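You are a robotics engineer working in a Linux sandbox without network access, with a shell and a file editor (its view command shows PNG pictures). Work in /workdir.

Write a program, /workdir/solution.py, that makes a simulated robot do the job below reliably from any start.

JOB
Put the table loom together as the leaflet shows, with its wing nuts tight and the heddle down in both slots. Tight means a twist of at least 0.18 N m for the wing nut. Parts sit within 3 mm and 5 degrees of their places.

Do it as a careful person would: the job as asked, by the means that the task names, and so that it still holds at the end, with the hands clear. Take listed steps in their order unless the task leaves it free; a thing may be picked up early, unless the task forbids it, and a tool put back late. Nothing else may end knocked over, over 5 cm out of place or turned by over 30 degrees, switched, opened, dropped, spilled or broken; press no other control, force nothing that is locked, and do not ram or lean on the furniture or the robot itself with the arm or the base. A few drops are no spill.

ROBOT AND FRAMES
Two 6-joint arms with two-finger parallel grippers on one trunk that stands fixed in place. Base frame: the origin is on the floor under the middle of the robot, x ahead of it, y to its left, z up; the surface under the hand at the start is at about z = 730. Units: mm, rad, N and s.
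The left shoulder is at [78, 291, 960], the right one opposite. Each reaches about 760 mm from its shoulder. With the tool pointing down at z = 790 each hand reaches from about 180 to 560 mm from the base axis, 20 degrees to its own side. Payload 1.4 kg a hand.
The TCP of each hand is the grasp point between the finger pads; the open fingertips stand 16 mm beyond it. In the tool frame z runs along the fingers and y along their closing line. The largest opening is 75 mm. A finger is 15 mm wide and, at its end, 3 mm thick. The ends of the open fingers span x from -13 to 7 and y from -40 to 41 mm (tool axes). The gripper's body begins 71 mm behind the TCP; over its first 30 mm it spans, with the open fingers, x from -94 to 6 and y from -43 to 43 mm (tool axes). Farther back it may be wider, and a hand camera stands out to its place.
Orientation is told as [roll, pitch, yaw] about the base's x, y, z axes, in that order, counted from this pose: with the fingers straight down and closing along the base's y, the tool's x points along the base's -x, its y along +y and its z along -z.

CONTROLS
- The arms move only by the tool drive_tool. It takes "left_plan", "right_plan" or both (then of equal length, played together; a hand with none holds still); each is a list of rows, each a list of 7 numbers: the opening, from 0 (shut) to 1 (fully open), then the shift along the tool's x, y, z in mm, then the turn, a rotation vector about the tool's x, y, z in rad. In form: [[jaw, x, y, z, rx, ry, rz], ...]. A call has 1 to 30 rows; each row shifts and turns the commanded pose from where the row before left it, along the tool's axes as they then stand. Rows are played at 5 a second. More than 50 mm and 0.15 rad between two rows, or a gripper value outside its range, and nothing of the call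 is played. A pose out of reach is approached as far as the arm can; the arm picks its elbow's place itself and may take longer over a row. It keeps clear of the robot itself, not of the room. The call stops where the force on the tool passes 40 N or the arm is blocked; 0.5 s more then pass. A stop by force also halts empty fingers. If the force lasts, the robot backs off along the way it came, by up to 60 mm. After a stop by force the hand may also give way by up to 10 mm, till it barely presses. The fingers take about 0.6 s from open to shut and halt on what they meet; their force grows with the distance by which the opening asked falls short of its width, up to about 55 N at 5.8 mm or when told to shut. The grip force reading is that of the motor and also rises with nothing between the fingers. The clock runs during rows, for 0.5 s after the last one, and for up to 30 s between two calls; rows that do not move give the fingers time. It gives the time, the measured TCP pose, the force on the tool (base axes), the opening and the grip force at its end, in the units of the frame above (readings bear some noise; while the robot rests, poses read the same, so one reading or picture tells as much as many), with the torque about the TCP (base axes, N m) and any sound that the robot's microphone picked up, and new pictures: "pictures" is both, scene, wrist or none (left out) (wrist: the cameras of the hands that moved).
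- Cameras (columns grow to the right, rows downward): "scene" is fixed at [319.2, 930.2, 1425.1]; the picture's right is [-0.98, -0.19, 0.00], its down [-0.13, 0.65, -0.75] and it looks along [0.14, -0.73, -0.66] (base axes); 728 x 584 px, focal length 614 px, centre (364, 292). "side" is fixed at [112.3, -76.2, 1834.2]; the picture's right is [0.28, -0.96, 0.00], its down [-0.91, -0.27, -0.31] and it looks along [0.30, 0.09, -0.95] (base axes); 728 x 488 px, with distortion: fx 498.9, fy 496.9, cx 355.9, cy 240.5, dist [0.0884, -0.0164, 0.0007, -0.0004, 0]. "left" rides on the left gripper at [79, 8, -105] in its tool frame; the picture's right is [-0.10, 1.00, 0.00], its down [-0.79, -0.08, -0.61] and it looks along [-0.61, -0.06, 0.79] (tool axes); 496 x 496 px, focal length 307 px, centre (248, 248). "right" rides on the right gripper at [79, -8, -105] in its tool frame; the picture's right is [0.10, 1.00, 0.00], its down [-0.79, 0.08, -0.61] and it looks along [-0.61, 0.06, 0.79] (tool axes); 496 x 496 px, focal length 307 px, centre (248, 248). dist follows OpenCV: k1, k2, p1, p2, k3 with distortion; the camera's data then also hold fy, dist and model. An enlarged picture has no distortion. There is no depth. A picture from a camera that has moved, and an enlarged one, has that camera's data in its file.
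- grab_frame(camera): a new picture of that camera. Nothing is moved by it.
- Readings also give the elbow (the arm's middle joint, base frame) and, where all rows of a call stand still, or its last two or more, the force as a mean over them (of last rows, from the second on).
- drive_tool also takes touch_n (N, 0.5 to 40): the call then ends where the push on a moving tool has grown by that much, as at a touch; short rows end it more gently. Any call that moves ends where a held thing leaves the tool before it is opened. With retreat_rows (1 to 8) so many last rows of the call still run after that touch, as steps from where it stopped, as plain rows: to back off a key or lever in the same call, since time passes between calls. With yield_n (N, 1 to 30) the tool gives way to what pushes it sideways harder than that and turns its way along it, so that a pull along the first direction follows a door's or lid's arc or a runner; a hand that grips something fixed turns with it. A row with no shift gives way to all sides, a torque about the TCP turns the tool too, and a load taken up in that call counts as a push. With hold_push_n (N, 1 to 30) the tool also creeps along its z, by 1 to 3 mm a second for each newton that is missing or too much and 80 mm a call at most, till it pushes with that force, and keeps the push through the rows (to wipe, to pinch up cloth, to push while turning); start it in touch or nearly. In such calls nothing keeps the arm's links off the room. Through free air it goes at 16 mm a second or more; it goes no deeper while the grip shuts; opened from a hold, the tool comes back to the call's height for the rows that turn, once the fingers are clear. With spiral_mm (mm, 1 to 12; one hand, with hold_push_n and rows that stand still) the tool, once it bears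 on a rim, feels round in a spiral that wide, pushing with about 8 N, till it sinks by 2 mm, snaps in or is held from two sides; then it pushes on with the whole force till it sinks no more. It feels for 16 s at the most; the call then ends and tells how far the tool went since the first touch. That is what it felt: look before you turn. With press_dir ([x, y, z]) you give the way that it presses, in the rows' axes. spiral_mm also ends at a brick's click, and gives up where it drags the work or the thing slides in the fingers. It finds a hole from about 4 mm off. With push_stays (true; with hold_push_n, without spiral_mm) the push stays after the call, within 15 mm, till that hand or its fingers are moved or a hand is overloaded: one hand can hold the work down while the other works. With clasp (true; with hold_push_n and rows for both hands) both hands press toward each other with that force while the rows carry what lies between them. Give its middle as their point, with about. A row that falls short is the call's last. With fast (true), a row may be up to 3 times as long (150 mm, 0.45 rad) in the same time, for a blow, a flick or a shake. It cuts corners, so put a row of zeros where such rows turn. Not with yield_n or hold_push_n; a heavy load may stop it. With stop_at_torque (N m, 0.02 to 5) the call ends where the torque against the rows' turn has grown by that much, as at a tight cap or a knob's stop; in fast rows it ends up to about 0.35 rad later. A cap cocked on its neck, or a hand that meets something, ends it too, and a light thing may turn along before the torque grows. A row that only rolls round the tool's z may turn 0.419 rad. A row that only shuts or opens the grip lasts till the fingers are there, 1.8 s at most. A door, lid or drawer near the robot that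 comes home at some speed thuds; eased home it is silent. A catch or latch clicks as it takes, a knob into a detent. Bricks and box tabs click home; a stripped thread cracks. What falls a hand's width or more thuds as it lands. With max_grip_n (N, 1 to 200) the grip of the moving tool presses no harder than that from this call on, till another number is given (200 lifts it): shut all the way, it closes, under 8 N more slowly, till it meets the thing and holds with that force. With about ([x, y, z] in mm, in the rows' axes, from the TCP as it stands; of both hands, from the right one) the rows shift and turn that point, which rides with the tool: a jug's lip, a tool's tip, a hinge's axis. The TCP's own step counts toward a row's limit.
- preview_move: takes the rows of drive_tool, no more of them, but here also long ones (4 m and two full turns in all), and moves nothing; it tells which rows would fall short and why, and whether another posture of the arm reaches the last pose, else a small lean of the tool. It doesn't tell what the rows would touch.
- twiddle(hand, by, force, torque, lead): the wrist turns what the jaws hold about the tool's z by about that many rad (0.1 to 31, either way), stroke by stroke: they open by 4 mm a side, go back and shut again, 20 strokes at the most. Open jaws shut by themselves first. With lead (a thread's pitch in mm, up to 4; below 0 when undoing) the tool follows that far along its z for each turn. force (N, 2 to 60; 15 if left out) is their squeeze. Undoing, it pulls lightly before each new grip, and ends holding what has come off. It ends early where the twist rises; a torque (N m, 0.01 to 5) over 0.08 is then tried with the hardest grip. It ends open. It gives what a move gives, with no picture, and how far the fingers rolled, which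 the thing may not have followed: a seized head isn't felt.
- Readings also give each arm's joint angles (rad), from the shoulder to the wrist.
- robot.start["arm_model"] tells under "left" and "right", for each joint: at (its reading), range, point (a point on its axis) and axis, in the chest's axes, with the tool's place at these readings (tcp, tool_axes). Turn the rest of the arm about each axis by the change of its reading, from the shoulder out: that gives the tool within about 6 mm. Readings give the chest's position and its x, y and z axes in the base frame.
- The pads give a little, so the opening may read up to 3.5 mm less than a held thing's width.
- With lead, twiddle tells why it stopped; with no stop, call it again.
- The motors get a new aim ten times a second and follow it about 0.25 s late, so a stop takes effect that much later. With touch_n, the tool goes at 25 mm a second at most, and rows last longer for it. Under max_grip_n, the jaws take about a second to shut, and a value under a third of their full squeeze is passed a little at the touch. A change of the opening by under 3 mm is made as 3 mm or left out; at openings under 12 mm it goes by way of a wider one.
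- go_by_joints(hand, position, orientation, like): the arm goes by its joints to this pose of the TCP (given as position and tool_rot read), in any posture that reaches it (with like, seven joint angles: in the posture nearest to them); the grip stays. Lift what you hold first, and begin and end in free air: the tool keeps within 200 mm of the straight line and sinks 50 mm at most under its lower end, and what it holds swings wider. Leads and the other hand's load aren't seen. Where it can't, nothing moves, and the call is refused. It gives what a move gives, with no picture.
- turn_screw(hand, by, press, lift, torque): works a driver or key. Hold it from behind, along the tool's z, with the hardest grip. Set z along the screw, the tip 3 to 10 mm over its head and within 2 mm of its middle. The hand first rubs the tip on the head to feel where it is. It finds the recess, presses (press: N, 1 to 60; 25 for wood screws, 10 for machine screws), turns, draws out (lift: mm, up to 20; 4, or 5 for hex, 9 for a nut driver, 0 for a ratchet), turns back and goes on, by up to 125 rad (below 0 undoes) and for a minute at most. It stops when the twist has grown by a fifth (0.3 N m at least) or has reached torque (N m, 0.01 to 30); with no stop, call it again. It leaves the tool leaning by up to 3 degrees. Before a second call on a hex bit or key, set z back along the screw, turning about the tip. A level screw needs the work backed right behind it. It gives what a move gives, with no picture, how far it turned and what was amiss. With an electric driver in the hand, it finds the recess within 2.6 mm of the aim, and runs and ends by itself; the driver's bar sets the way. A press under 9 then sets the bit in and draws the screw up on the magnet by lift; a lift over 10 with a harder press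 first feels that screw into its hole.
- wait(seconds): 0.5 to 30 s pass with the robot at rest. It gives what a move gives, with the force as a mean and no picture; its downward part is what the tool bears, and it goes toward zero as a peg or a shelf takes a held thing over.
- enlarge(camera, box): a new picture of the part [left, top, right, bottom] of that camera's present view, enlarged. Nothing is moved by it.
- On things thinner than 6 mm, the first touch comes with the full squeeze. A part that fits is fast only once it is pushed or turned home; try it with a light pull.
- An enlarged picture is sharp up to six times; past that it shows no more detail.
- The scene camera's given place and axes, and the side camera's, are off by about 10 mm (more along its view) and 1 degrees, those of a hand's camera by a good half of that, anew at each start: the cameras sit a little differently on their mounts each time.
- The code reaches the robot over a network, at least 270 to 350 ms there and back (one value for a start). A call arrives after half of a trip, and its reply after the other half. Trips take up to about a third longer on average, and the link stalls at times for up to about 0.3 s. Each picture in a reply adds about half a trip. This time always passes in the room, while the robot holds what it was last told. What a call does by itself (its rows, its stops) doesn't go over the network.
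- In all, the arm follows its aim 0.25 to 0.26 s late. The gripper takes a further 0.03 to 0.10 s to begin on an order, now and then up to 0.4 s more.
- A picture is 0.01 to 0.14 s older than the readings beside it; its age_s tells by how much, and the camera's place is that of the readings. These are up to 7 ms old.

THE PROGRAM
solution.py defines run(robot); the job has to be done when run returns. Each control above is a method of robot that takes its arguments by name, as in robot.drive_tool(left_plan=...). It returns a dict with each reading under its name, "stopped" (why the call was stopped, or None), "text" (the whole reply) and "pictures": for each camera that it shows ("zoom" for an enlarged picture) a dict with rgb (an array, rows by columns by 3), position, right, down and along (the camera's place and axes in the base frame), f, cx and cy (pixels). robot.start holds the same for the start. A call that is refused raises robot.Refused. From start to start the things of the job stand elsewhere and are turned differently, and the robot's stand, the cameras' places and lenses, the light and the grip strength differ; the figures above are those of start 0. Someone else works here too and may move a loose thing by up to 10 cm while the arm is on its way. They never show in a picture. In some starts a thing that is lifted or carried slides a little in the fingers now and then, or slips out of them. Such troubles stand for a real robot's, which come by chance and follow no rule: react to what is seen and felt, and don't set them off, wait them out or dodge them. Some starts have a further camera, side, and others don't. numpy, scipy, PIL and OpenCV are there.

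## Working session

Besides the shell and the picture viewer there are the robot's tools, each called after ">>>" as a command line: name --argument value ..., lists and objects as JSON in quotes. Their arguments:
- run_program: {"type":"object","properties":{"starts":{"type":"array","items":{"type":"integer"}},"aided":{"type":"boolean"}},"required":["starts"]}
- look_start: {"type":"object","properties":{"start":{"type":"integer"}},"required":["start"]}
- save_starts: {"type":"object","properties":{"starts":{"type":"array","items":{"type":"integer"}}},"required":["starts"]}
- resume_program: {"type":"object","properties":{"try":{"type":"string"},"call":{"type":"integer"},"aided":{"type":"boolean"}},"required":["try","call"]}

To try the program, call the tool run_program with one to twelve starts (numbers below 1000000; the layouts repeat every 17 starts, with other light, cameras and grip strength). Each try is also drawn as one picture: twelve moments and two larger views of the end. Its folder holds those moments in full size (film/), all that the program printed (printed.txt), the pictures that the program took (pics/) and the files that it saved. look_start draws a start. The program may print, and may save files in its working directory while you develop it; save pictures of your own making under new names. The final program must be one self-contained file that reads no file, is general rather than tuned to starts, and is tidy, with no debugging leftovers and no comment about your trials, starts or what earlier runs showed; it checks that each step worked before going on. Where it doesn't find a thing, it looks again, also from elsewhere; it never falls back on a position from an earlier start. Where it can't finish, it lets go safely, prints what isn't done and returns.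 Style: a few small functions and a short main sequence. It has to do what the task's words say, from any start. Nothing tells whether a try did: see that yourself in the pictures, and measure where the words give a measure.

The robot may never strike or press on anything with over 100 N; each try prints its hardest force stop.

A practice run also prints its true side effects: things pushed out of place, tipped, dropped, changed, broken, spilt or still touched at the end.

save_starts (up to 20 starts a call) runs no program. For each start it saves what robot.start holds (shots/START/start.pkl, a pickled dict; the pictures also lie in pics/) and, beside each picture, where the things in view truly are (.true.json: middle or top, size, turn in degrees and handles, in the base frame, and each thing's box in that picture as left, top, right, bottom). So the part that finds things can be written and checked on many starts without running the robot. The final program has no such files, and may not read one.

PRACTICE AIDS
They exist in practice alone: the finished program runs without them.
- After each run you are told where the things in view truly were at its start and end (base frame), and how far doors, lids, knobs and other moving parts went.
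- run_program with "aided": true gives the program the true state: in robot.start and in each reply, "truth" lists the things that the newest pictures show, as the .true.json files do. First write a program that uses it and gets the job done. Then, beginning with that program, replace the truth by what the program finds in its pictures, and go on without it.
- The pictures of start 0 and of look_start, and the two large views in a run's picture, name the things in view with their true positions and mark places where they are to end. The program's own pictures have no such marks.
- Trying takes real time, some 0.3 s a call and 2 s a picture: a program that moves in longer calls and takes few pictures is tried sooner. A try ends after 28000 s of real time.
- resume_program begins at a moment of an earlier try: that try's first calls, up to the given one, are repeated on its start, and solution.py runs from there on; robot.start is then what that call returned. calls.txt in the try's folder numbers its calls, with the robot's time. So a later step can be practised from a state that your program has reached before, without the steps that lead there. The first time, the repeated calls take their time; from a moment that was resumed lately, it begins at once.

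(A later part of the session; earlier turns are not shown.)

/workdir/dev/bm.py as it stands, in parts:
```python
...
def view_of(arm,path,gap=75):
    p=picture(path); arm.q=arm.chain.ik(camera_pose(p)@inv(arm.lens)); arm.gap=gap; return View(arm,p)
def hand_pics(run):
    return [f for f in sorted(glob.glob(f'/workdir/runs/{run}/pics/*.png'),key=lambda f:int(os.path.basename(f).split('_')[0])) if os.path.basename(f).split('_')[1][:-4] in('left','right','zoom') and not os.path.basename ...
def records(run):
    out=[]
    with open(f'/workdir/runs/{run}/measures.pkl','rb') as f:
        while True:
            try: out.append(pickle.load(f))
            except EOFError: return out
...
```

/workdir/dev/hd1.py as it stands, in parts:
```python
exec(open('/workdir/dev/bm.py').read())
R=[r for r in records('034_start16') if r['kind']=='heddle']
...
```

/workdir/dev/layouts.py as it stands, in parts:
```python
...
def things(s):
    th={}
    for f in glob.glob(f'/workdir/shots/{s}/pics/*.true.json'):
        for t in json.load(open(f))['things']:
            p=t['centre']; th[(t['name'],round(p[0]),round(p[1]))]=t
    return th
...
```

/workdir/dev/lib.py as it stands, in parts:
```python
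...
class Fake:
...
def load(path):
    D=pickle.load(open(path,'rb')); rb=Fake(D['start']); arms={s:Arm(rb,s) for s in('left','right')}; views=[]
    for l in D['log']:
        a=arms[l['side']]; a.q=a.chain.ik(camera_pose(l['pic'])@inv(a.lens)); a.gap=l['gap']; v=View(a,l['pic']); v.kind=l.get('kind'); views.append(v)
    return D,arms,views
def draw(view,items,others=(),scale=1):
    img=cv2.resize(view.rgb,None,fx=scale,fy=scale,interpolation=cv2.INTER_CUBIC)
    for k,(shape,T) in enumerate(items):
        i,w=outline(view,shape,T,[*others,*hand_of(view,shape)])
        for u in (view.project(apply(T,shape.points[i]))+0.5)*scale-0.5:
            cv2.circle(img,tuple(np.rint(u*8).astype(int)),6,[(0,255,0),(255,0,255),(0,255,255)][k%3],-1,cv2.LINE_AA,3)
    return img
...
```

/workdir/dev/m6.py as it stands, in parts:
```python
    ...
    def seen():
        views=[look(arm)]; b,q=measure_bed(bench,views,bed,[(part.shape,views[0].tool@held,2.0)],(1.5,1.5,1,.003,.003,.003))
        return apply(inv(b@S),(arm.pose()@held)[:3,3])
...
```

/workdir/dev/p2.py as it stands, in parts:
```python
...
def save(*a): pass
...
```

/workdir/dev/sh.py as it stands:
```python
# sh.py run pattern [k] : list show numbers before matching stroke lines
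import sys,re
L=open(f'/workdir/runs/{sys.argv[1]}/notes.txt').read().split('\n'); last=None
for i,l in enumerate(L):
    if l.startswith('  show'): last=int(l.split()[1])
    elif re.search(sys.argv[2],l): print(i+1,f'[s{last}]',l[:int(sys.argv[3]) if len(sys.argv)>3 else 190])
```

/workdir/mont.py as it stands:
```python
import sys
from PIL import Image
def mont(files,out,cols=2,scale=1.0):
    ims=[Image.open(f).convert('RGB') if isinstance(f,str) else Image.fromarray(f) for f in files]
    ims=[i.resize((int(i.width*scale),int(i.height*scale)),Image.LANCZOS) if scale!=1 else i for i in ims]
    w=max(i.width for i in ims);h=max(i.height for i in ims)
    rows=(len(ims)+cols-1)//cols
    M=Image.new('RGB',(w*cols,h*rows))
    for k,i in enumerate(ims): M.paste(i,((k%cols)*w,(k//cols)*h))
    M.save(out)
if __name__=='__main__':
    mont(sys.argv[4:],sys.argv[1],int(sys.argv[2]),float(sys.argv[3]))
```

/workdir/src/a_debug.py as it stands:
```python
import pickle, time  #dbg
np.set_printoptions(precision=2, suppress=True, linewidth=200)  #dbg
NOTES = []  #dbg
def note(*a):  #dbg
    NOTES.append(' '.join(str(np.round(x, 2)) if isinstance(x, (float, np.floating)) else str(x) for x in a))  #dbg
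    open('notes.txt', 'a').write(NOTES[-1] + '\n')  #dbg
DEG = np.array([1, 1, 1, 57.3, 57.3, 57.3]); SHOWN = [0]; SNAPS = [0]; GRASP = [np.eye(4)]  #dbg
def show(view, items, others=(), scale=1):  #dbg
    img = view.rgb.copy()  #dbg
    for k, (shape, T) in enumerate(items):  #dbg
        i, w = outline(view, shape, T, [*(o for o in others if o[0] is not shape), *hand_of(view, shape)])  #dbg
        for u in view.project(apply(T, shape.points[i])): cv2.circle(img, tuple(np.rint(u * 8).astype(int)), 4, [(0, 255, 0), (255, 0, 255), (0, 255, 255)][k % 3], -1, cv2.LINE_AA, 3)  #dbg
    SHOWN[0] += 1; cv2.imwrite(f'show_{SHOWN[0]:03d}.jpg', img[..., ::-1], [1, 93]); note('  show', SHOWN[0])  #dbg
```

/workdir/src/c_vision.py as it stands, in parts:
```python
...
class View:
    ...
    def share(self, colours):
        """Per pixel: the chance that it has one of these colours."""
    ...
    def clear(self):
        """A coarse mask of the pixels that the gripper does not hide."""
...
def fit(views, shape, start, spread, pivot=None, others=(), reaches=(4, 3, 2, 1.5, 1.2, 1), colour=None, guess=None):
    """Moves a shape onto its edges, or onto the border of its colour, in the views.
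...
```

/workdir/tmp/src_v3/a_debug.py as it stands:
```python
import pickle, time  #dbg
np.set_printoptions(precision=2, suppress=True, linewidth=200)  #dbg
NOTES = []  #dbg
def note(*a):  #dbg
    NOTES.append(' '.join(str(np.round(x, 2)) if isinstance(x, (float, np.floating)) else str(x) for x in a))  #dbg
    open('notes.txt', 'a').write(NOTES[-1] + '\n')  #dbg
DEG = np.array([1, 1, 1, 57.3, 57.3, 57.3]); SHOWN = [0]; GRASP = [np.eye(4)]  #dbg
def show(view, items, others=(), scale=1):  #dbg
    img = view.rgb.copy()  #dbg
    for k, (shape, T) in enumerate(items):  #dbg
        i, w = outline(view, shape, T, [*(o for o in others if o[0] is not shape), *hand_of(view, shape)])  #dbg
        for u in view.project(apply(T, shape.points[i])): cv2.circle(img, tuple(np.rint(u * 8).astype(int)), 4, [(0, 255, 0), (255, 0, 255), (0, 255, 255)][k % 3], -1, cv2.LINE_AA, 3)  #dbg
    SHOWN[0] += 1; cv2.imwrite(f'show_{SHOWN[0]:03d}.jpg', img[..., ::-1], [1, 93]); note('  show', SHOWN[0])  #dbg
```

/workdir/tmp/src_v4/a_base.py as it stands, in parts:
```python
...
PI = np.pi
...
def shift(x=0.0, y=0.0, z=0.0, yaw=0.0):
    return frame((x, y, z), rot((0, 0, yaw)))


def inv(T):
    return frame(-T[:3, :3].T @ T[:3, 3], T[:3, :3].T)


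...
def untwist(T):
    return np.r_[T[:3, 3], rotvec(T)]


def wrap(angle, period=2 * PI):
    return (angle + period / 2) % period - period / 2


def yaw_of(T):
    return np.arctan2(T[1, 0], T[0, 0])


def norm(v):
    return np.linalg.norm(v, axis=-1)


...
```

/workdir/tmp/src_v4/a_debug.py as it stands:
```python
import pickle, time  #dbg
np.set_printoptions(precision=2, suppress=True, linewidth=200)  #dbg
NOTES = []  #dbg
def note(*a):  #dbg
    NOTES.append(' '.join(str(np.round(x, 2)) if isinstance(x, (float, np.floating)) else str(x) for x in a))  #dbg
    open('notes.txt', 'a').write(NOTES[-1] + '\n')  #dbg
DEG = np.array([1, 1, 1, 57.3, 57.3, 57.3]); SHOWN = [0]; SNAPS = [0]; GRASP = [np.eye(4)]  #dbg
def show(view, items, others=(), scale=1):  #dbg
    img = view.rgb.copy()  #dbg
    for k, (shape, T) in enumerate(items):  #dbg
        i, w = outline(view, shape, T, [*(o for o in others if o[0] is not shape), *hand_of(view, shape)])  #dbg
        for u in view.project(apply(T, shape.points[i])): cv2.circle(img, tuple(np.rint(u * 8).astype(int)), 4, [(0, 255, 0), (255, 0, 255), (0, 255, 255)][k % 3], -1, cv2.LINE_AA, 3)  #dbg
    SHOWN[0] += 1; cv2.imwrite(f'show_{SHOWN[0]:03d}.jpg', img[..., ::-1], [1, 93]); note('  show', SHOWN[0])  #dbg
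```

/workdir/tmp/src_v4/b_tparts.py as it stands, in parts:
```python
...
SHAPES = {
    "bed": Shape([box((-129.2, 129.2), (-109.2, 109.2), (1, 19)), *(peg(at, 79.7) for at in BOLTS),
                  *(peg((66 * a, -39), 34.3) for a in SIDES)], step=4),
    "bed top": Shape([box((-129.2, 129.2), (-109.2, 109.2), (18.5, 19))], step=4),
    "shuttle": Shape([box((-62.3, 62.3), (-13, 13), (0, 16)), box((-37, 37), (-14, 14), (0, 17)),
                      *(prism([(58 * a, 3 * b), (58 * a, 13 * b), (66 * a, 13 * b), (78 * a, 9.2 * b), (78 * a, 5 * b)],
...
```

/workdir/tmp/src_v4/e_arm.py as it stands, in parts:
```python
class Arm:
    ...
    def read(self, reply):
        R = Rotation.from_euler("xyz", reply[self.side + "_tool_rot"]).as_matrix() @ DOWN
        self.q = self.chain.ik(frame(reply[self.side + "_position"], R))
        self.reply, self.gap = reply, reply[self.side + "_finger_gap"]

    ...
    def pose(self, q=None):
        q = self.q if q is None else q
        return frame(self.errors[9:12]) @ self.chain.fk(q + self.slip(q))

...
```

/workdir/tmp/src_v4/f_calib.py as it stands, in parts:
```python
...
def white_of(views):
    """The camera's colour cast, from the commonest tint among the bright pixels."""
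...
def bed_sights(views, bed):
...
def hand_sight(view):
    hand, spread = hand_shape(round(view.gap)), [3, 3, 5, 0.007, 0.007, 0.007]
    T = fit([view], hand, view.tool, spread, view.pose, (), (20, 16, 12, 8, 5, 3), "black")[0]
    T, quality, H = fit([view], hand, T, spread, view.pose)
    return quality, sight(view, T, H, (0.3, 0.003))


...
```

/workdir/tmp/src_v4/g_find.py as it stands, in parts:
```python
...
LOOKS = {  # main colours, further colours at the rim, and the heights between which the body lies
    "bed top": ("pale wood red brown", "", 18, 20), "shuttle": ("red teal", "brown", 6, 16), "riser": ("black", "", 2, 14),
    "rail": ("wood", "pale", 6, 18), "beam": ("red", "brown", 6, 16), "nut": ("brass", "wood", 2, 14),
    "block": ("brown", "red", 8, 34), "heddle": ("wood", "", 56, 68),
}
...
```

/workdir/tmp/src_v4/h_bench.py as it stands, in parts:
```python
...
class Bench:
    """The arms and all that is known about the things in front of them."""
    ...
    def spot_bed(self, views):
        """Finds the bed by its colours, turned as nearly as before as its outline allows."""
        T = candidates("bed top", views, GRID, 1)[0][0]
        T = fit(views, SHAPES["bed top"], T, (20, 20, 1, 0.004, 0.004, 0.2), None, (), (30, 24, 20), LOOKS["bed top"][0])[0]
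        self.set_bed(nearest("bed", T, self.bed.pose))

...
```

```bash
cd /workdir; cat > dev/mv1.py <<'E'
exec(open('/workdir/dev/bm.py').read())
for run in sorted(glob.glob('runs/034*/measures.pkl')):
    run=run.split('/')[1]; s=int(run.split('start')[1])
    T0={}
    for f in glob.glob(f'shots/{s}/pics/*.true.json'):
        d=json.load(open(f)); d=d['things'] if isinstance(d,dict) else d
        for t in d: T0[(t['name'],tuple(t['centre']))]=t
    R=records(run); seen=set(T0)
    out=[]
    for r in R:
        for t in r['truth']:
            k=(t['name'],tuple(t['centre']))
            if t['centre'][2]<752 and not any(n==k[0] and norm(np.array(c)-k[1])<4 for n,c in seen):
                seen.add(k); out.append(f"{r['call']}:{t['name'].split()[-1]}{[int(v) for v in t['centre']]}")
    print(run,len(T0),out)
    print('   relays:',[l.split()[1]+' '+l[l.index('] [')+2:l.index('730.]')+4] for l in open(f'runs/{run}/notes.txt') if l.startswith('PLAN') and '730.]' in l])
E
python dev/mv1.py
```

```text
034_start1 16 ['603:nut[-83, -220, 52]']
   relays: []
034_start11 16 []
   relays: ['rail [400. 380. 730.', 'beam [420. 200. 730.']
034_start12 16 ['120:nut[304, -141, 739]']
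   relays: ['nut [ 300. -140.  730.', 'shuttle [320. 220. 730.']
034_start14 16 []
   relays: []
034_start16 16 []
   relays: ['rail [ 300. -100.  730.', 'block [420. 400. 730.']
034_start3 16 []
   relays: []
034_start7 16 []
   relays: []
034_start8 16 []
   relays: []
```

```bash
cd /workdir; head -62 runs/034_start15/notes.txt | cut -c1-150; ls runs/034_start15/pics | head -40 | tr '\n' ' '; python mont.py tmp/a.png 6 0.55 $(ls runs/034_start15/pics/*.png | grep -v "/000_" | sort -V | head -22)
```

```text
TROUBLE the bed is not found call 53 bed[370, 89, 770] -90/0; riser[273, -96, 737] -165/0; riser[347, -183, 737] -114/0; riser[438, -367, 737] 69/0; r
TROUBLE the bed is not found call 107 bed[370, 89, 770] -90/0; riser[273, -96, 737] -165/0; riser[347, -183, 737] -114/0; riser[438, -367, 737] 69/0; 
TROUBLE the bed is not found call 162 bed[370, 89, 770] -90/0; riser[273, -96, 737] -165/0; riser[347, -183, 737] -114/0; riser[438, -367, 737] 69/0; 
TROUBLE the bed is not found call 217 bed[370, 89, 770] -90/0; riser[273, -96, 737] -165/0; riser[347, -183, 737] -114/0; riser[438, -367, 737] 69/0; 
bed [382.16  91.8 ] -89.44 15
found beam [369. 274.] 0.4
found beam [347. 335.] 0.37
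spare beam [ 559. -192.] 0.2
found rail [321. 500.] 0.49
found rail [363. 399.] 0.45
spare rail [534. 151.] 0.26
spare rail [593. 113.] 0.22
found shuttle [ 554. -184.] 0.58
found block [ 290. -284.] 0.59
found block [234. -24.] 0.54
found riser [286. -95.] 0.64
found riser [ 424. -206.] 0.62
found riser [ 451. -367.] 0.58
found riser [ 360. -182.] 0.53
found nut [ 314. -403.] 0.6
found nut [ 580. -293.] 0.51
found nut [ 379. -123.] 0.51
found nut [ 430. -142.] 0.5
found heddle [548. 149.] 0.56
PLAN shuttle right [ 554. -184.] [343.  91. 750.] 0.22 -0.99 call 272 t 8828.21
inspect shuttle [ 7.61  4.7  -0.08] 0.39 0.55 0
  show 1
inspect shuttle [ 0.71  1.24 -0.13] 0.12 0.38 0
  show 2
at grasp [4.7  1.4  3.97] [4.13 0.22 4.32] F [-3.3, -1.0, 0.8]
inspect shuttle [ 9.13  2.05 -0.14] 2.11 0.45 0
  show 3
at grasp [9.25 1.29 3.68] [ 4.21 -0.07  7.5 ] F [-3.2, -1.0, 1.8]
inspect shuttle [ 1.54 -5.71 -0.02] -1.34 0.31 0
  show 4
at grasp [ 8.71 -1.96 13.58] [ 3.67  1.66 14.3 ] F [4.6, 1.6, -1.7]
TEXT 284 ['stops so far: 1, the hardest at 40 N']
HALT stopped in row 19 (right hand): the force on the tool passed its limit at 40 N (the readings are from after the stop); the commanded pose is now 
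inspect shuttle [-0.96  0.26 -0.  ] 9.66 0.17 0
  show 5
TROUBLE the shuttle is not where it was call 285 bed[370, 89, 770] -90/0; riser[273, -96, 737] -165/0; riser[347, -183, 737] -114/0; riser[438, -367, 
TEXT 286 ['stops so far: 1, the hardest at 40 N']
TEXT 287 ['stops so far: 1, the hardest at 40 N']
TEXT 288 ['stops so far: 2, the hardest at 40 N']
HALT stopped in row 8 (right hand): the arm was blocked; the commanded pose is now the measured one []
TEXT 289 ['stops so far: 2, the hardest at 40 N']
TEXT 290 ['stops so far: 3, the hardest at 40 N']
HALT stopped in row 30 (right hand): the force on the tool passed its limit at 40 N (the readings are from after the stop); the commanded pose is now 
TROUBLE the arm was stopped on its way call 290 bed[370, 89, 770] -90/0; riser[273, -96, 737] -165/0; riser[347, -183, 737] -114/0; riser[438, -367, 7
TEXT 291 ['stops so far: 3, the hardest at 40 N']
TEXT 292 ['stops so far: 3, the hardest at 40 N']
TEXT 293 ['stops so far: 3, the hardest at 40 N']
TEXT 294 ['stops so far: 3, the hardest at 40 N']
TEXT 295 ['stops so far: 3, the hardest at 40 N']
TEXT 296 ['stops so far: 3, the hardest at 40 N']
TEXT 297 ['stops so far: 3, the hardest at 40 N']
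TEXT 298 ['stops so far: 3, the hardest at 40 N']
TEXT 299 ['stops so far: 3, the hardest at 40 N']
TEXT 300 ['stops so far: 3, the hardest at 40 N']
HALT None ["right hand out of reach, approached as far as the arm can: row 10 (row 10: the arm would meet the robot's body; short by 5.0 mm and 0.017 
TROUBLE the arm was stopped on its way call 300 bed[370, 89, 770] -90/0; riser[273, -96, 737] -165/0; riser[347, -183, 737] -114/0; riser[438, -367, 7
TEXT 301 ['stops so far: 3, the hardest at 40 N']
000_left.json 000_left.png 000_right.json 000_right.png 000_scene.json 000_scene.png 000_side.json 000_side.png 008_left.json 008_left.png 011_left.json 011_left.png 013_left.json 013_left.png 016_left.json 016_left.png 018_left.json 018_left.png 021_left.json 021_left.png 027_right.json 027_right.png 029_right.json 029_right.png 032_right.json 032_right.png 035_right.json 035_right.png 037_right.json 037_right.png 040_right.json 040_right.png 043_right.json 043_right.png 046_right.json 046_right.png 049_right.json 049_right.png 051_right.json 051_right.png 
```

View /workdir/tmp/a.png

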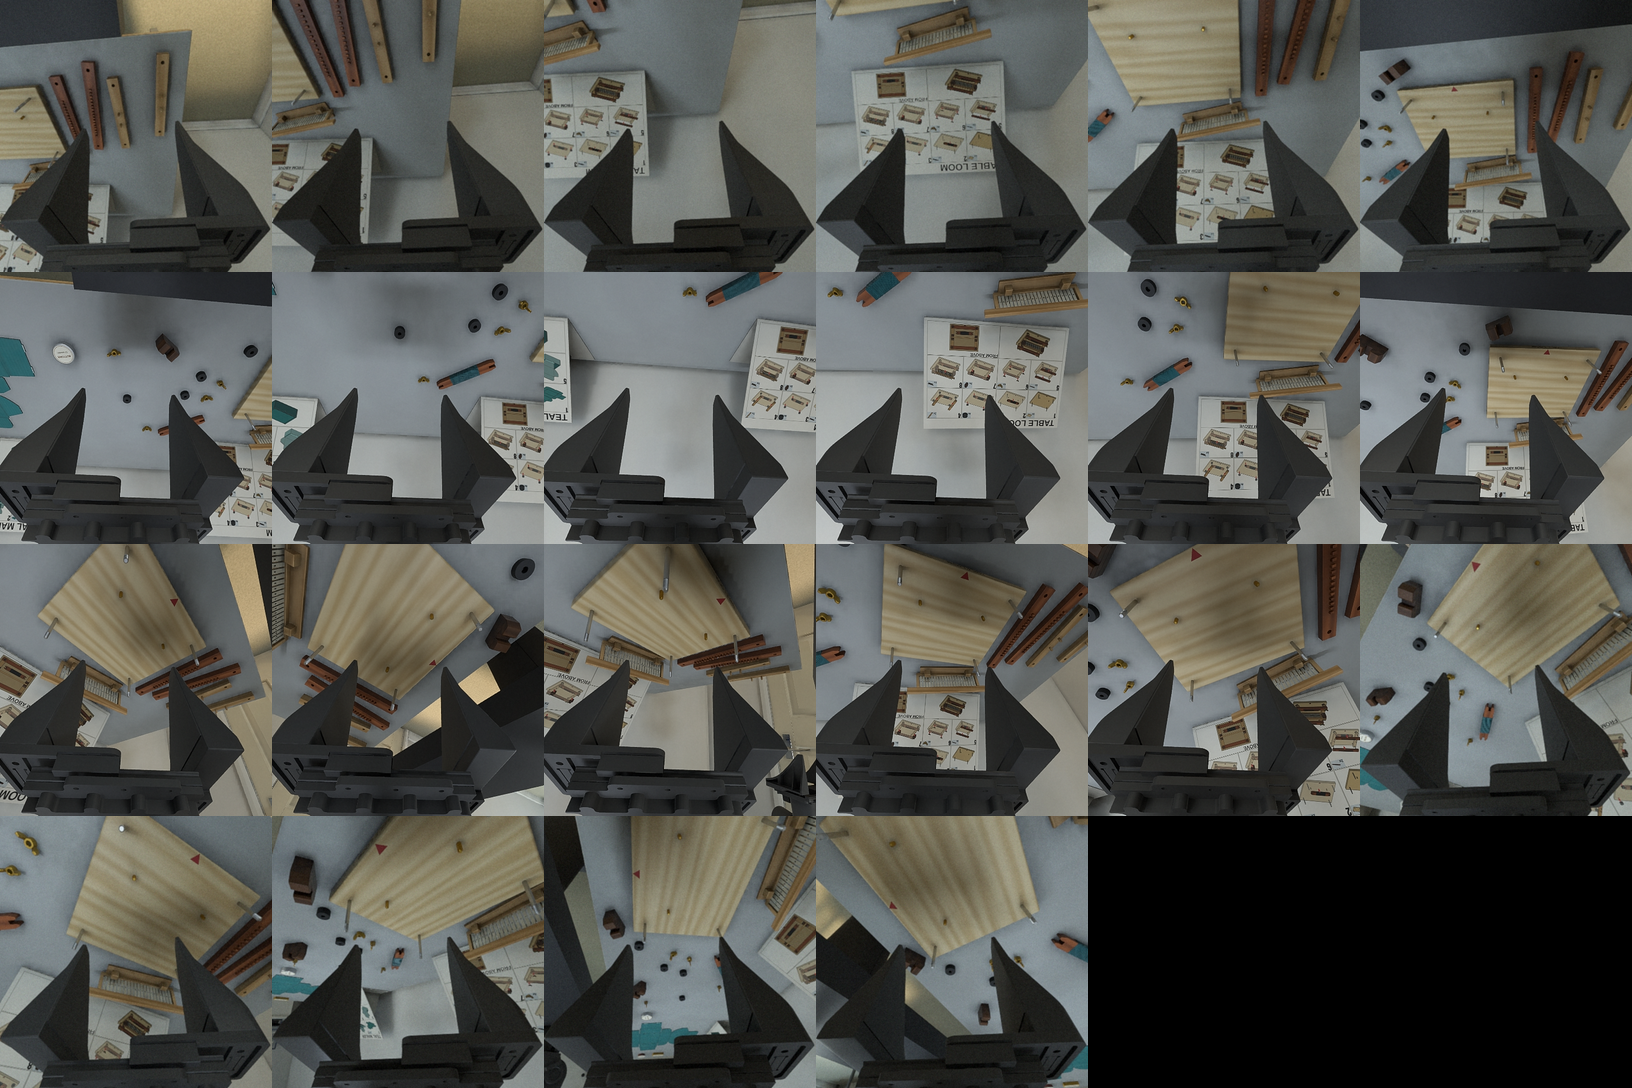

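```bash
cd /workdir; cat >> dev/bm.py <<'E'
def fresh(run):
    s=int(run.split('start')[1]); path=f'/workdir/runs/{run}/start.pkl'
    st=pickle.load(open(path if os.path.exists(path) else f'/workdir/shots/{s}/start.pkl','rb')); b=Bench(Fake(st)); V=[]
    for f in hand_pics(run)[:22]:
        V.append(view_of(b.arms['right' in os.path.basename(f)],f))
    return b,V
def true0(run):
    s=int(run.split('start')[1])%17; T0={}
    for f in glob.glob(f'/workdir/shots/{s}/pics/*.true.json'):
        d=json.load(open(f)); d=d['things'] if isinstance(d,dict) else d
        for t in d: T0[(t['name'],tuple(t['centre']))]=t
    return list(T0.values())
E
cat > dev/c1.py <<'E'
exec(open('/workdir/dev/bm.py').read())
b,V=fresh(sys.argv[1]); S=V[:12]
for arm in b.arms:
    arm.white=white_of([v for v in S if v.arm is arm]); print(arm.white)
b.spot_bed(S); print(b.bed.pose[:2,3],57.3*yaw_of(b.bed.pose))
ims=[]
for view in V:
    spread=[15] * 3 + [0.06] * 3
    T,q0,_ = fit([view], SHAPES["bed top"], b.bed.pose, spread, view.pose, (), (30, 24, 18, 12, 8, 6, 4, 3), "pale")
    T, quality, H = fit([view], SHAPES["bed"], T, spread, view.pose, (), (3, 3, 2, 2, 1.5, 1.2, 1, 1))
    print(round(q0,2),round(quality,2),end=' | ')
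    im=draw(view,[(SHAPES['bed'],T)]); sh=np.uint8(np.dstack([view.share('pale'),view.share('table'),view.share('floor')])*255)
    ims.append(cv2.resize(np.hstack([im,sh]),None,fx=.45,fy=.45,interpolation=cv2.INTER_AREA))
ims=[ims[i] for i in (0,4,5,10,11,12,13,14,15,16,17,18,19,20,21)]
Image.fromarray(np.vstack([np.hstack(ims[i:i+3]) for i in range(0,15,3)])).save('tmp/a.png')
E
python dev/c1.py 034_start15
```

```text
[-0.05  0.02  0.03]
[-0.05  0.01  0.04]
[363.78  42.23] 3.729747842419081
0.47 0.36 | 0.62 0.54 | 0.0 0.09 | 0.66 0.63 | 0.49 0.43 | 0.12 0.24 | 0.62 0.51 | 0.36 0.46 | 0.0 0.0 | 0.27 0.32 | 0.68 0.52 | 0.41 0.24 | 0.51 0.31 | 0.13 0.07 | 0.46 0.27 | 0.63 0.44 | 0.68 0.48 | 0.57 0.4 | 0.43 0.33 | 0.49 0.35 | 0.55 0.37 | 0.6 0.42 | 
```

View /workdir/tmp/a.png

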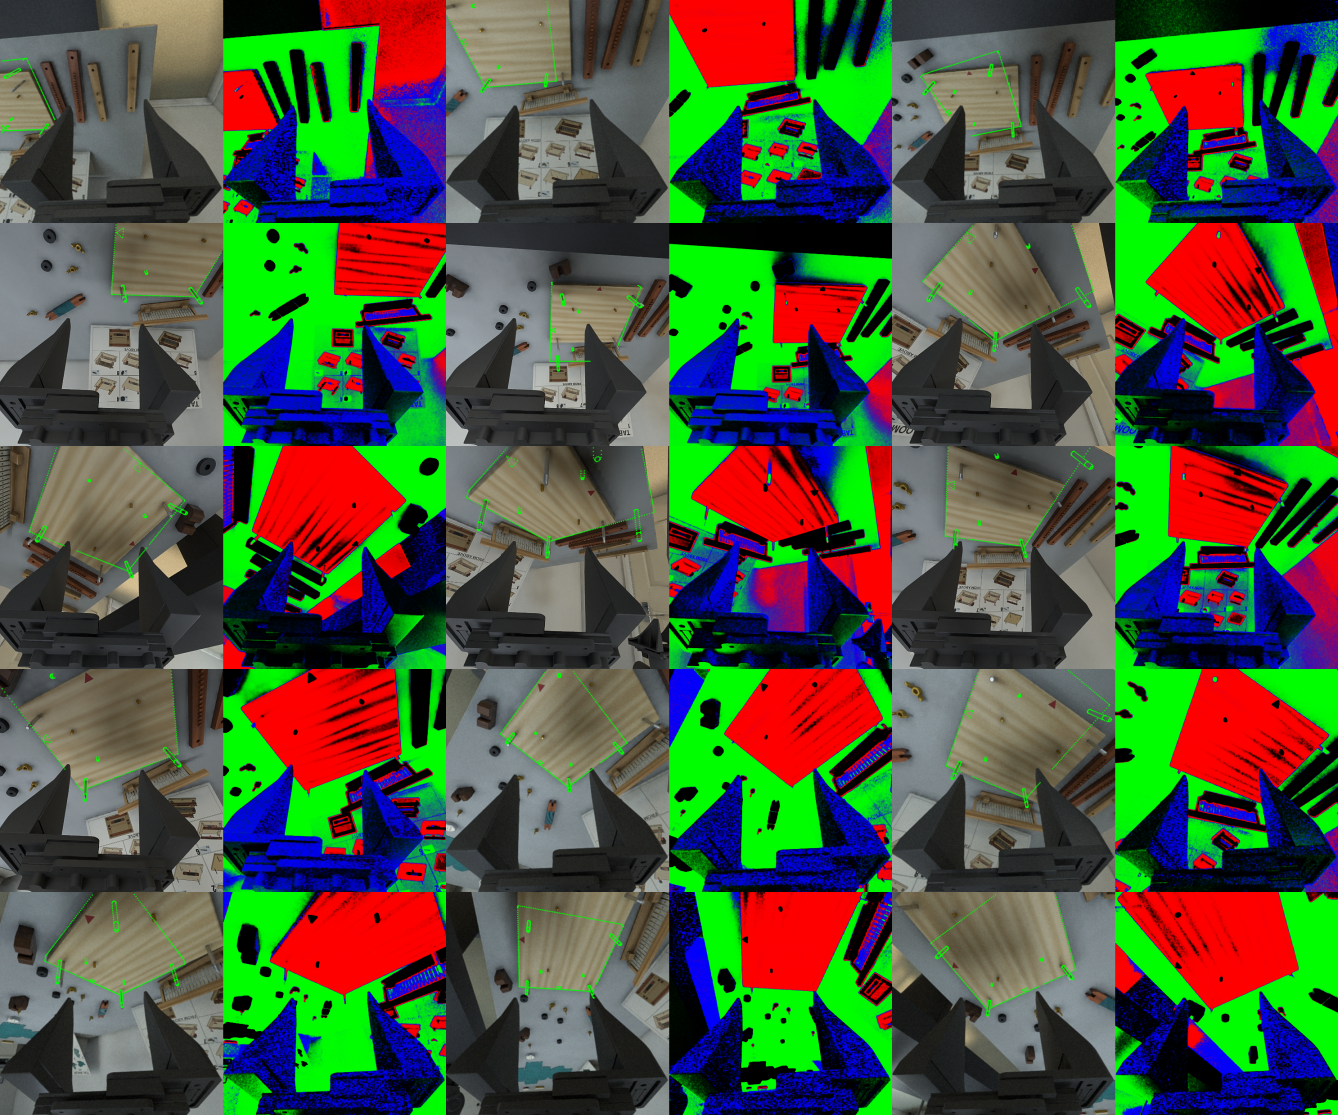

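```bash
cd /workdir; python - <<'E'
s=open('src/f_calib.py').read()
s=s.replace('(20, 16, 12, 8, 5, 3), "black")','(20, 16, 12, 8, 5, 3), "black floor")')
s=s.replace('''(3, 3, 2, 2, 1.5, 1.2, 1, 1))
        if quality > 0.5:''','''(3, 3, 2, 2, 1.5, 1.2, 1, 1))
        QS.append(quality)  #dbg
        if quality > 0.5:''')
open('src/f_calib.py','w').write(s)
s=open('src/a_debug.py').read()
s=s.replace("NOTES = []  #dbg","NOTES = []; QS = []  #dbg")
open('src/a_debug.py','w').write(s)
E
cat > dev/c2.py <<'E'
exec(open('/workdir/dev/bm.py').read())
runs=sorted(r.split('/')[1] for r in glob.glob('runs/03[04]_*') if len(hand_pics(r.split('/')[1]))>=22)[int(sys.argv[1])::2]
for run in runs:
    b,V=fresh(run); S=V[:12]; tb=[t for t in true0(run) if t['name']=='loom bed'][0]
    hq=[]
    for arm in b.arms:
        own=[v for v in S if v.arm is arm]; arm.white=white_of(own); hs=sorted(map(hand_sight,own),key=lambda r:-r[0]); hq.append(([round(h[0],2) for h in hs[:3]],np.round([untwist(inv(arm.lens)@h[1][1])*DEG for h in hs[:2]],1).tolist()))
    out=[]
    for col in ('pale',):
        LOOKS['bed top']=(col,'',18,20)
        b.spot_bed(S); out.append(np.r_[b.bed.pose[:2,3]-tb['centre'][:2],57.3*wrap(yaw_of(b.bed.pose)-np.radians(tb['yaw']),PI)].round())
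    QS.clear(); n=[len(bed_sights(V,b.bed.pose@shift(yaw=a))) for a in (0,PI/2)]
    print(run,out,n,np.round(QS[12:22],2),'\n    ',hq[0],'\n    ',hq[1],flush=True)
E
export OMP_NUM_THREADS=1; (python dev/c2.py 0 > tmp/o1 & python dev/c2.py 1 > tmp/o2; wait) 2>&1 | tail; cat tmp/o1 tmp/o2 | sed 's/np.float64//g'
```

```text
030_start0 [array([2., 4., 3.])] [17, 5] [0.71 0.67 0.66 0.71 0.74 0.77 0.74 0.53 0.65 0.76] 
     ([(0.77), (0.77), (0.76)], [[3.4, -1.0, -5.5, -0.1, -0.2, -0.3], [3.3, -0.9, -5.5, -0.0, -0.1, -0.3]]) 
     ([(0.77), (0.76), (0.74)], [[1.7, -0.8, 0.7, -0.0, 0.1, -0.1], [1.8, -0.8, 0.8, 0.0, 0.1, -0.1]])
030_start13 [array([-31.,  11.,   0.])] [15, 3] [0.63 0.65 0.61 0.68 0.63 0.64 0.71 0.38 0.69 0.47] 
     ([(0.78), (0.78), (0.77)], [[0.3, 2.9, 9.5, 0.1, -0.0, 0.4], [0.2, 3.0, 9.5, 0.1, -0.0, 0.4]]) 
     ([(0.74), (0.73), (0.72)], [[2.0, -1.4, -2.9, 0.4, 0.2, 0.1], [1.9, -1.2, -2.9, 0.5, 0.3, 0.1]])
030_start6 [array([-21.,  16.,   1.])] [21, 3] [0.62 0.74 0.71 0.71 0.64 0.72 0.74 0.56 0.73 0.76] 
     ([(0.77), (0.77), (0.77)], [[-2.0, 0.4, 11.6, -0.4, -0.2, 0.1], [-2.4, 0.5, 11.7, -0.3, -0.0, 0.1]]) 
     ([(0.76), (0.73), (0.73)], [[1.4, -0.2, -0.9, 0.1, 0.1, 0.0], [1.8, -0.2, -0.9, 0.1, -0.0, 0.1]])
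034_start1 [array([-3.,  5.,  1.])] [16, 3] [0.74 0.75 0.41 0.69 0.71 0.8  0.77 0.77 0.81 0.77] 
     ([(0.77), (0.75), (0.74)], [[-0.6, 4.9, 1.0, -0.1, 0.0, 0.3], [-0.6, 5.0, 0.9, -0.1, 0.0, 0.3]]) 
     ([(0.78), (0.77), (0.75)], [[3.1, 1.0, -11.0, -0.1, 0.5, -0.1], [3.2, 0.9, -11.0, -0.1, 0.5, -0.1]])
034_start12 [array([-9., -3.,  1.])] [18, 3] [0.63 0.71 0.66 0.72 0.73 0.67 0.74 0.53 0.63 0.75] 
     ([(0.77), (0.77), (0.77)], [[7.9, 3.2, -4.5, -0.4, 0.5, 0.1], [7.8, 3.3, -4.6, -0.4, 0.5, 0.1]]) 
     ([(0.81), (0.8), (0.8)], [[1.5, -2.8, 2.4, 0.1, -0.1, -0.1], [1.6, -2.9, 2.3, 0.0, -0.2, -0.1]])
034_start15 [array([-1., -7., -0.])] [20, 5] [0.72 0.76 0.68 0.72 0.73 0.68 0.59 0.63 0.66 0.7 ] 
     ([(0.72), (0.72), (0.69)], [[5.1, -6.1, -1.3, -0.1, 0.0, 0.1], [5.4, -6.2, -1.2, -0.2, -0.1, 0.1]]) 
     ([(0.78), (0.78), (0.78)], [[5.3, -0.7, -6.4, -0.1, 0.5, 0.3], [5.4, -0.7, -6.3, -0.1, 0.4, 0.4]])
034_start3 [array([-11.,  -7.,  -1.])] [11, 4] [0.73 0.7  0.47 0.68 0.68 0.39 0.33 0.5  0.43 0.41] 
     ([(0.81), (0.8), (0.79)], [[-0.3, -6.5, 4.5, -0.0, -0.2, 0.0], [-0.4, -6.4, 4.5, 0.0, -0.2, 0.0]]) 
     ([(0.79), (0.75), (0.74)], [[-1.9, 0.1, -3.7, -0.2, 0.0, 0.2], [-1.6, 0.1, -3.7, -0.2, -0.1, 0.2]])
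034_start5 [array([-9., 10.,  2.])] [19, 1] [0.69 0.75 0.77 0.67 0.77 0.74 0.69 0.5  0.7  0.73] 
     ([(0.75), (0.71), (0.7)], [[-0.5, -3.6, 4.9, 0.1, 0.4, 0.2], [-0.4, -3.3, 4.8, 0.3, 0.4, 0.2]]) 
     ([(0.74), (0.74), (0.74)], [[4.1, 3.4, 2.3, -0.3, 0.2, -0.3], [3.7, 3.4, 2.2, -0.3, 0.3, -0.3]])
034_start8 [array([ 12., -17.,  -2.])] [19, 4] [0.78 0.8  0.71 0.78 0.77 0.78 0.74 0.71 0.72 0.79] 
     ([(0.77), (0.76), (0.76)], [[1.9, -1.3, -4.5, 0.1, 0.2, 0.5], [2.0, -1.2, -4.3, 0.2, 0.2, 0.6]]) 
     ([(0.79), (0.78), (0.77)], [[1.7, 0.9, -2.9, -0.1, 0.2, 0.0], [1.9, 0.8, -2.9, -0.2, 0.1, 0.0]])
030_start10 [array([-12.,  -4.,  -0.])] [18, 4] [0.69 0.72 0.58 0.69 0.7  0.7  0.75 0.68 0.67 0.73] 
     ([(0.81), (0.78), (0.77)], [[3.1, -5.0, -4.0, 0.2, 0.2, 0.1], [2.7, -5.1, -4.3, 0.1, 0.3, 0.1]]) 
     ([(0.79), (0.77), (0.77)], [[-1.8, 2.9, -3.7, -0.0, 0.3, -0.1], [-1.6, 2.9, -3.8, -0.0, 0.2, -0.1]])
030_start2 [array([11., -8., -0.])] [15, 3] [0.76 0.76 0.4  0.78 0.81 0.74 0.74 0.74 0.67 0.71] 
     ([(0.74), (0.74), (0.74)], [[3.8, -6.9, -1.1, -0.0, 0.3, 0.2], [3.9, -6.9, -0.9, -0.0, 0.3, 0.2]]) 
     ([(0.77), (0.77), (0.76)], [[0.5, 3.5, 4.4, -0.2, -0.4, -0.4], [0.3, 3.4, 4.4, -0.2, -0.3, -0.5]])
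030_start7 [array([-7., -6., -1.])] [16, 1] [0.74 0.74 0.67 0.71 0.72 0.77 0.74 0.61 0.74 0.73] 
     ([(0.77), (0.76), (0.76)], [[-1.2, -0.1, 2.2, 0.1, 0.3, 0.3], [-1.0, -0.1, 2.2, 0.1, 0.2, 0.3]]) 
     ([(0.78), (0.77), (0.76)], [[-1.0, -0.3, 1.0, 0.2, 0.2, -0.2], [-1.0, -0.2, 1.0, 0.2, 0.2, -0.1]])
034_start11 [array([-21.,   6.,  -0.])] [17, 1] [0.78 0.78 0.56 0.75 0.78 0.75 0.75 0.53 0.74 0.71] 
     ([(0.76), (0.75), (0.75)], [[5.5, 2.2, 2.2, -0.4, 0.3, -0.4], [5.6, 2.1, 2.4, -0.4, 0.3, -0.4]]) 
     ([(0.78), (0.77), (0.76)], [[-0.1, 5.1, 9.8, 0.1, -0.0, 0.5], [-0.2, 5.1, 9.9, 0.0, -0.0, 0.5]])
034_start14 [array([ 2., 15.,  5.])] [20, 1] [0.78 0.79 0.76 0.69 0.77 0.76 0.74 0.7  0.69 0.75] 
     ([(0.77), (0.76), (0.76)], [[-4.2, 2.2, -0.0, -0.4, -0.4, -0.3], [-4.1, 2.3, -0.1, -0.4, -0.4, -0.3]]) 
     ([(0.75), (0.75), (0.74)], [[-3.9, 8.6, 7.4, -0.5, -0.1, 0.1], [-4.2, 8.7, 7.5, -0.4, 0.0, 0.1]])
034_start16 [array([ -3., -23.,  -0.])] [17, 2] [0.73 0.74 0.45 0.69 0.78 0.77 0.76 0.69 0.72 0.77] 
     ([(0.78), (0.76), (0.76)], [[0.1, -1.9, -0.6, 0.1, 0.1, 0.3], [0.0, -2.1, -0.7, -0.1, 0.1, 0.2]]) 
     ([(0.79), (0.79), (0.78)], [[7.4, 1.6, 2.2, -0.5, 0.3, 0.3], [7.4, 1.7, 2.1, -0.5, 0.3, 0.3]])
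034_start4 [array([-1.,  4.,  1.])] [20, 3] [0.66 0.78 0.73 0.79 0.79 0.81 0.79 0.79 0.75 0.78] 
     ([(0.81), (0.78), (0.77)], [[-3.1, -4.9, 18.1, 0.4, -0.1, 0.6], [-3.4, -4.9, 18.0, 0.3, 0.0, 0.5]]) 
     ([(0.85), (0.83), (0.83)], [[2.0, -2.1, -4.0, 0.4, 0.1, 0.2], [2.1, -2.1, -4.0, 0.4, 0.1, 0.2]])
034_start7 [array([-10.,  -6.,  -1.])] [16, 1] [0.73 0.74 0.67 0.7  0.7  0.76 0.74 0.56 0.75 0.73] 
     ([(0.77), (0.77), (0.76)], [[-1.2, -0.2, 2.3, 0.1, 0.2, 0.3], [-0.8, -0.1, 2.1, 0.1, 0.1, 0.3]]) 
     ([(0.78), (0.78), (0.76)], [[-0.9, -0.2, 1.0, 0.2, 0.2, -0.1], [-1.0, -0.3, 1.0, 0.2, 0.2, -0.2]])
034_start9 [array([-0.,  4.,  1.])] [20, 4] [0.71 0.72 0.51 0.72 0.67 0.7  0.69 0.64 0.67 0.7 ] 
     ([(0.77), (0.75), (0.75)], [[2.1, -6.4, -0.4, 0.3, 0.3, -0.1], [2.0, -6.5, -0.5, 0.2, 0.3, -0.1]]) 
     ([(0.75), (0.75), (0.75)], [[0.0, 0.3, 7.7, 0.1, -0.3, -0.2], [-0.1, 0.4, 7.6, 0.1, -0.2, -0.2]])
```

```bash
cd /workdir; sed -n 186,201p runs/034_start7/notes.txt | cut -c1-160; python dev/sh.py 034_start7 "TROUBLE the rail is not in" 50; sed -n 945,960p runs/034_start12/notes.txt | cut -c1-200;  grep  "^#89[6-9]\|^#90[0-2]" -A10 runs/034_start12/replies.txt | grep -i "^#\|left_pos\|left_tool\|left_joint a\|left_force\|stopped" | cut -c1-110; python dev/sh.py 034_start12 "TROUBLE the nut is not on" 50
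```

```text
   bed 0.68 [ 0.    1.22  0.07  0.02 -0.01  0.35]
  show 42
stroke rail 0 [-1.11  1.3  -2.37  0.04  1.57 -0.46] [-0.1  -4.64] F [1.0, -0.3, 5.2] err [ 0.7 -1.3  0.6  2. ]
   held 0.64 [-2.36 -0.18  5.51 -0.71 -1.16 -0.15] 23.1
   bed 0.69 [-0.68 -0.68 -0.03 -0.   -0.    0.22]
  show 43
stroke rail 1 [-0.18 -0.9  -3.52 -0.12 -3.7   0.15] [-8.86  1.82] F [0.9, -0.2, 4.5] err [ 2.8 -1.8  0.4  3. ]
   held 0.59 [-2.4  -0.1   5.52 -0.84 -1.91 -0.18] 23.1
   bed 0.68 [-1.98  0.89  0.01  0.   -0.   -0.01]
  show 44
stroke rail 2 [ -0.24  -1.56 -12.3    0.27  -0.85  -0.25] [-13.53 -11.07] F [1.6, -1.0, 0.8] err [ 2.6 -1.1  0.7  1. ]
home 0 [-0.41 -1.93  1.81 -0.43 -0.36 -0.11] F [-3.0, -0.5, 3.8] False
   bed 0.42 [-3.76 -0.62 -0.07  0.01 -0.07 -0.59]
misfit rail 0.25 None
  show 45
TROUBLE the rail is not in its place call 230 bed[386, 69, 770] -92/0; riser[475, 172, 757] 43/0; riser[304, 177, 757] 29/0; riser[298, -33, 757] -25/0; riser[4
201 [s45] TROUBLE the rail is not in its place call 230 bed[
   bed 0.68 [ 0.38  0.13 -0.53 -0.    0.03 -0.01]
  show 217
nut 0.65 5.86 -8.15
 turn 86.69 [-0.16  2.73 -0.16] T 0.06 19.5 t 521.02 call 894
   bed 0.6 [-0.17  0.88 -0.16 -0.02  0.06  0.03]
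  show 218
nut 0.59 5.32 102.9
 turn 17.74 [0.03 4.63 0.56] T 0.07 18.7 t 531.69 call 897
   bed 0.6 [ 0.27  0.31 -0.06 -0.01  0.06  0.04]
  show 219
nut 0.63 4.71 110.7
 turn 25.53 [0.11 3.47 1.66] T 0.01 19.1 t 545.34 call 900
   bed 0.56 [-1.95  2.    0.24 -0.02  0.07  0.24]
  show 220
nut 0.01 5.03 150.45
TROUBLE the nut is not on its bolt call 902 bed[469, 130, 770] -97/0; riser[399, 245, 757] -161/0; riser[567, 223, 757] -5/0; riser[371, 37, 757] 147/0; riser[540, 15, 757] 108/0; rail[482, 234, 780] 
#897 drive_tool [('left_plan', 18), ('fast', True), ('stop_at_torque', 0.2)]
left_position: [569.2, 220.1, 817.5]
left_tool_rot: [0.103, -0.188, -1.862]
left_force: [7.0, -0.7, 1.0]
left_joint angles: [0.175, 1.0, 0.0, 0.97, 1.089, 1.372, -1.67]
#898 drive_tool [('left_plan', 18), ('fast', True)]
left_position: [564.3, 219.5, 819.6]
left_tool_rot: [-0.087, -0.197, 1.465]
left_force: [2.5, -1.3, -0.7]
left_joint angles: [0.138, 0.991, 0.0, 0.979, 1.089, 1.77, 1.585]
#900 drive_tool [('left_plan', 18), ('fast', True), ('stop_at_torque', 0.2)]
left_position: [569.3, 221.0, 816.5]
left_tool_rot: [0.107, -0.19, -1.864]
left_force: [-4.9, 1.2, -0.2]
left_joint angles: [0.173, 0.995, 0.0, 0.988, 1.073, 1.37, -1.674]
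#901 drive_tool [('left_plan', 18), ('fast', True)]
left_position: [525.2, 205.1, 812.8]
left_tool_rot: [0.066, -0.138, 1.389]
left_force: [-11.6, -1.7, -0.4]
left_joint angles: [0.159, 1.0, 0.0, 0.993, 1.211, 1.71, 1.557]
960 [s220] TROUBLE the nut is not on its bolt call 902 bed[46
1044 [s240] TROUBLE the nut is not on its bolt call 1002 bed[4
```

```bash
cd /workdir; python mont.py tmp/a.png 3 1 runs/034_start7/show_04{4,5}.jpg runs/034_start12/show_2{19,20,39,40}.jpg; grep  "^#901" -A22 runs/034_start12/replies.txt | cut -c1-250
```

```text
#901 drive_tool [('left_plan', 18), ('fast', True)]
clock: 2594.8
left_position: [525.2, 205.1, 812.8]
left_tool_rot: [0.066, -0.138, 1.389]
left_force: [-11.6, -1.7, -0.4]
left_wrist_torque: [-0.07, 0.04, -0.13]
left_finger_gap: 48.0
left_gripper_force: 0.0
left_joint angles: [0.159, 1.0, 0.0, 0.993, 1.211, 1.71, 1.557]
left_elbow: [299.1, 262.1, 1103.1]
right_position: [203.6, -429.0, 999.6]
right_tool_rot: [0.009, -0.035, -0.649]
right_force: [0.5, 0.4, 0.0]
right_wrist_torque: [0.0, 0.0, -0.02]
right_finger_gap: 34.3
right_gripper_force: 0.0
right_joint angles: [-0.724, -0.162, 0.0, 1.892, 1.379, 1.56, -0.075]
right_elbow: [43.1, -284.8, 1221.1]
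left joints allow a turn about the tool's z of: [0.873, -0.349]
chest position: [-0.2, -0.1, 959.9]
chest axes: [[1.0, 0.0, 0.0001], [0.0, 1.0, 0.0001], [-0.0001, -0.0001, 1.0]]
#903 drive_tool [('left_plan', 16)]
clock: 2600.1
```

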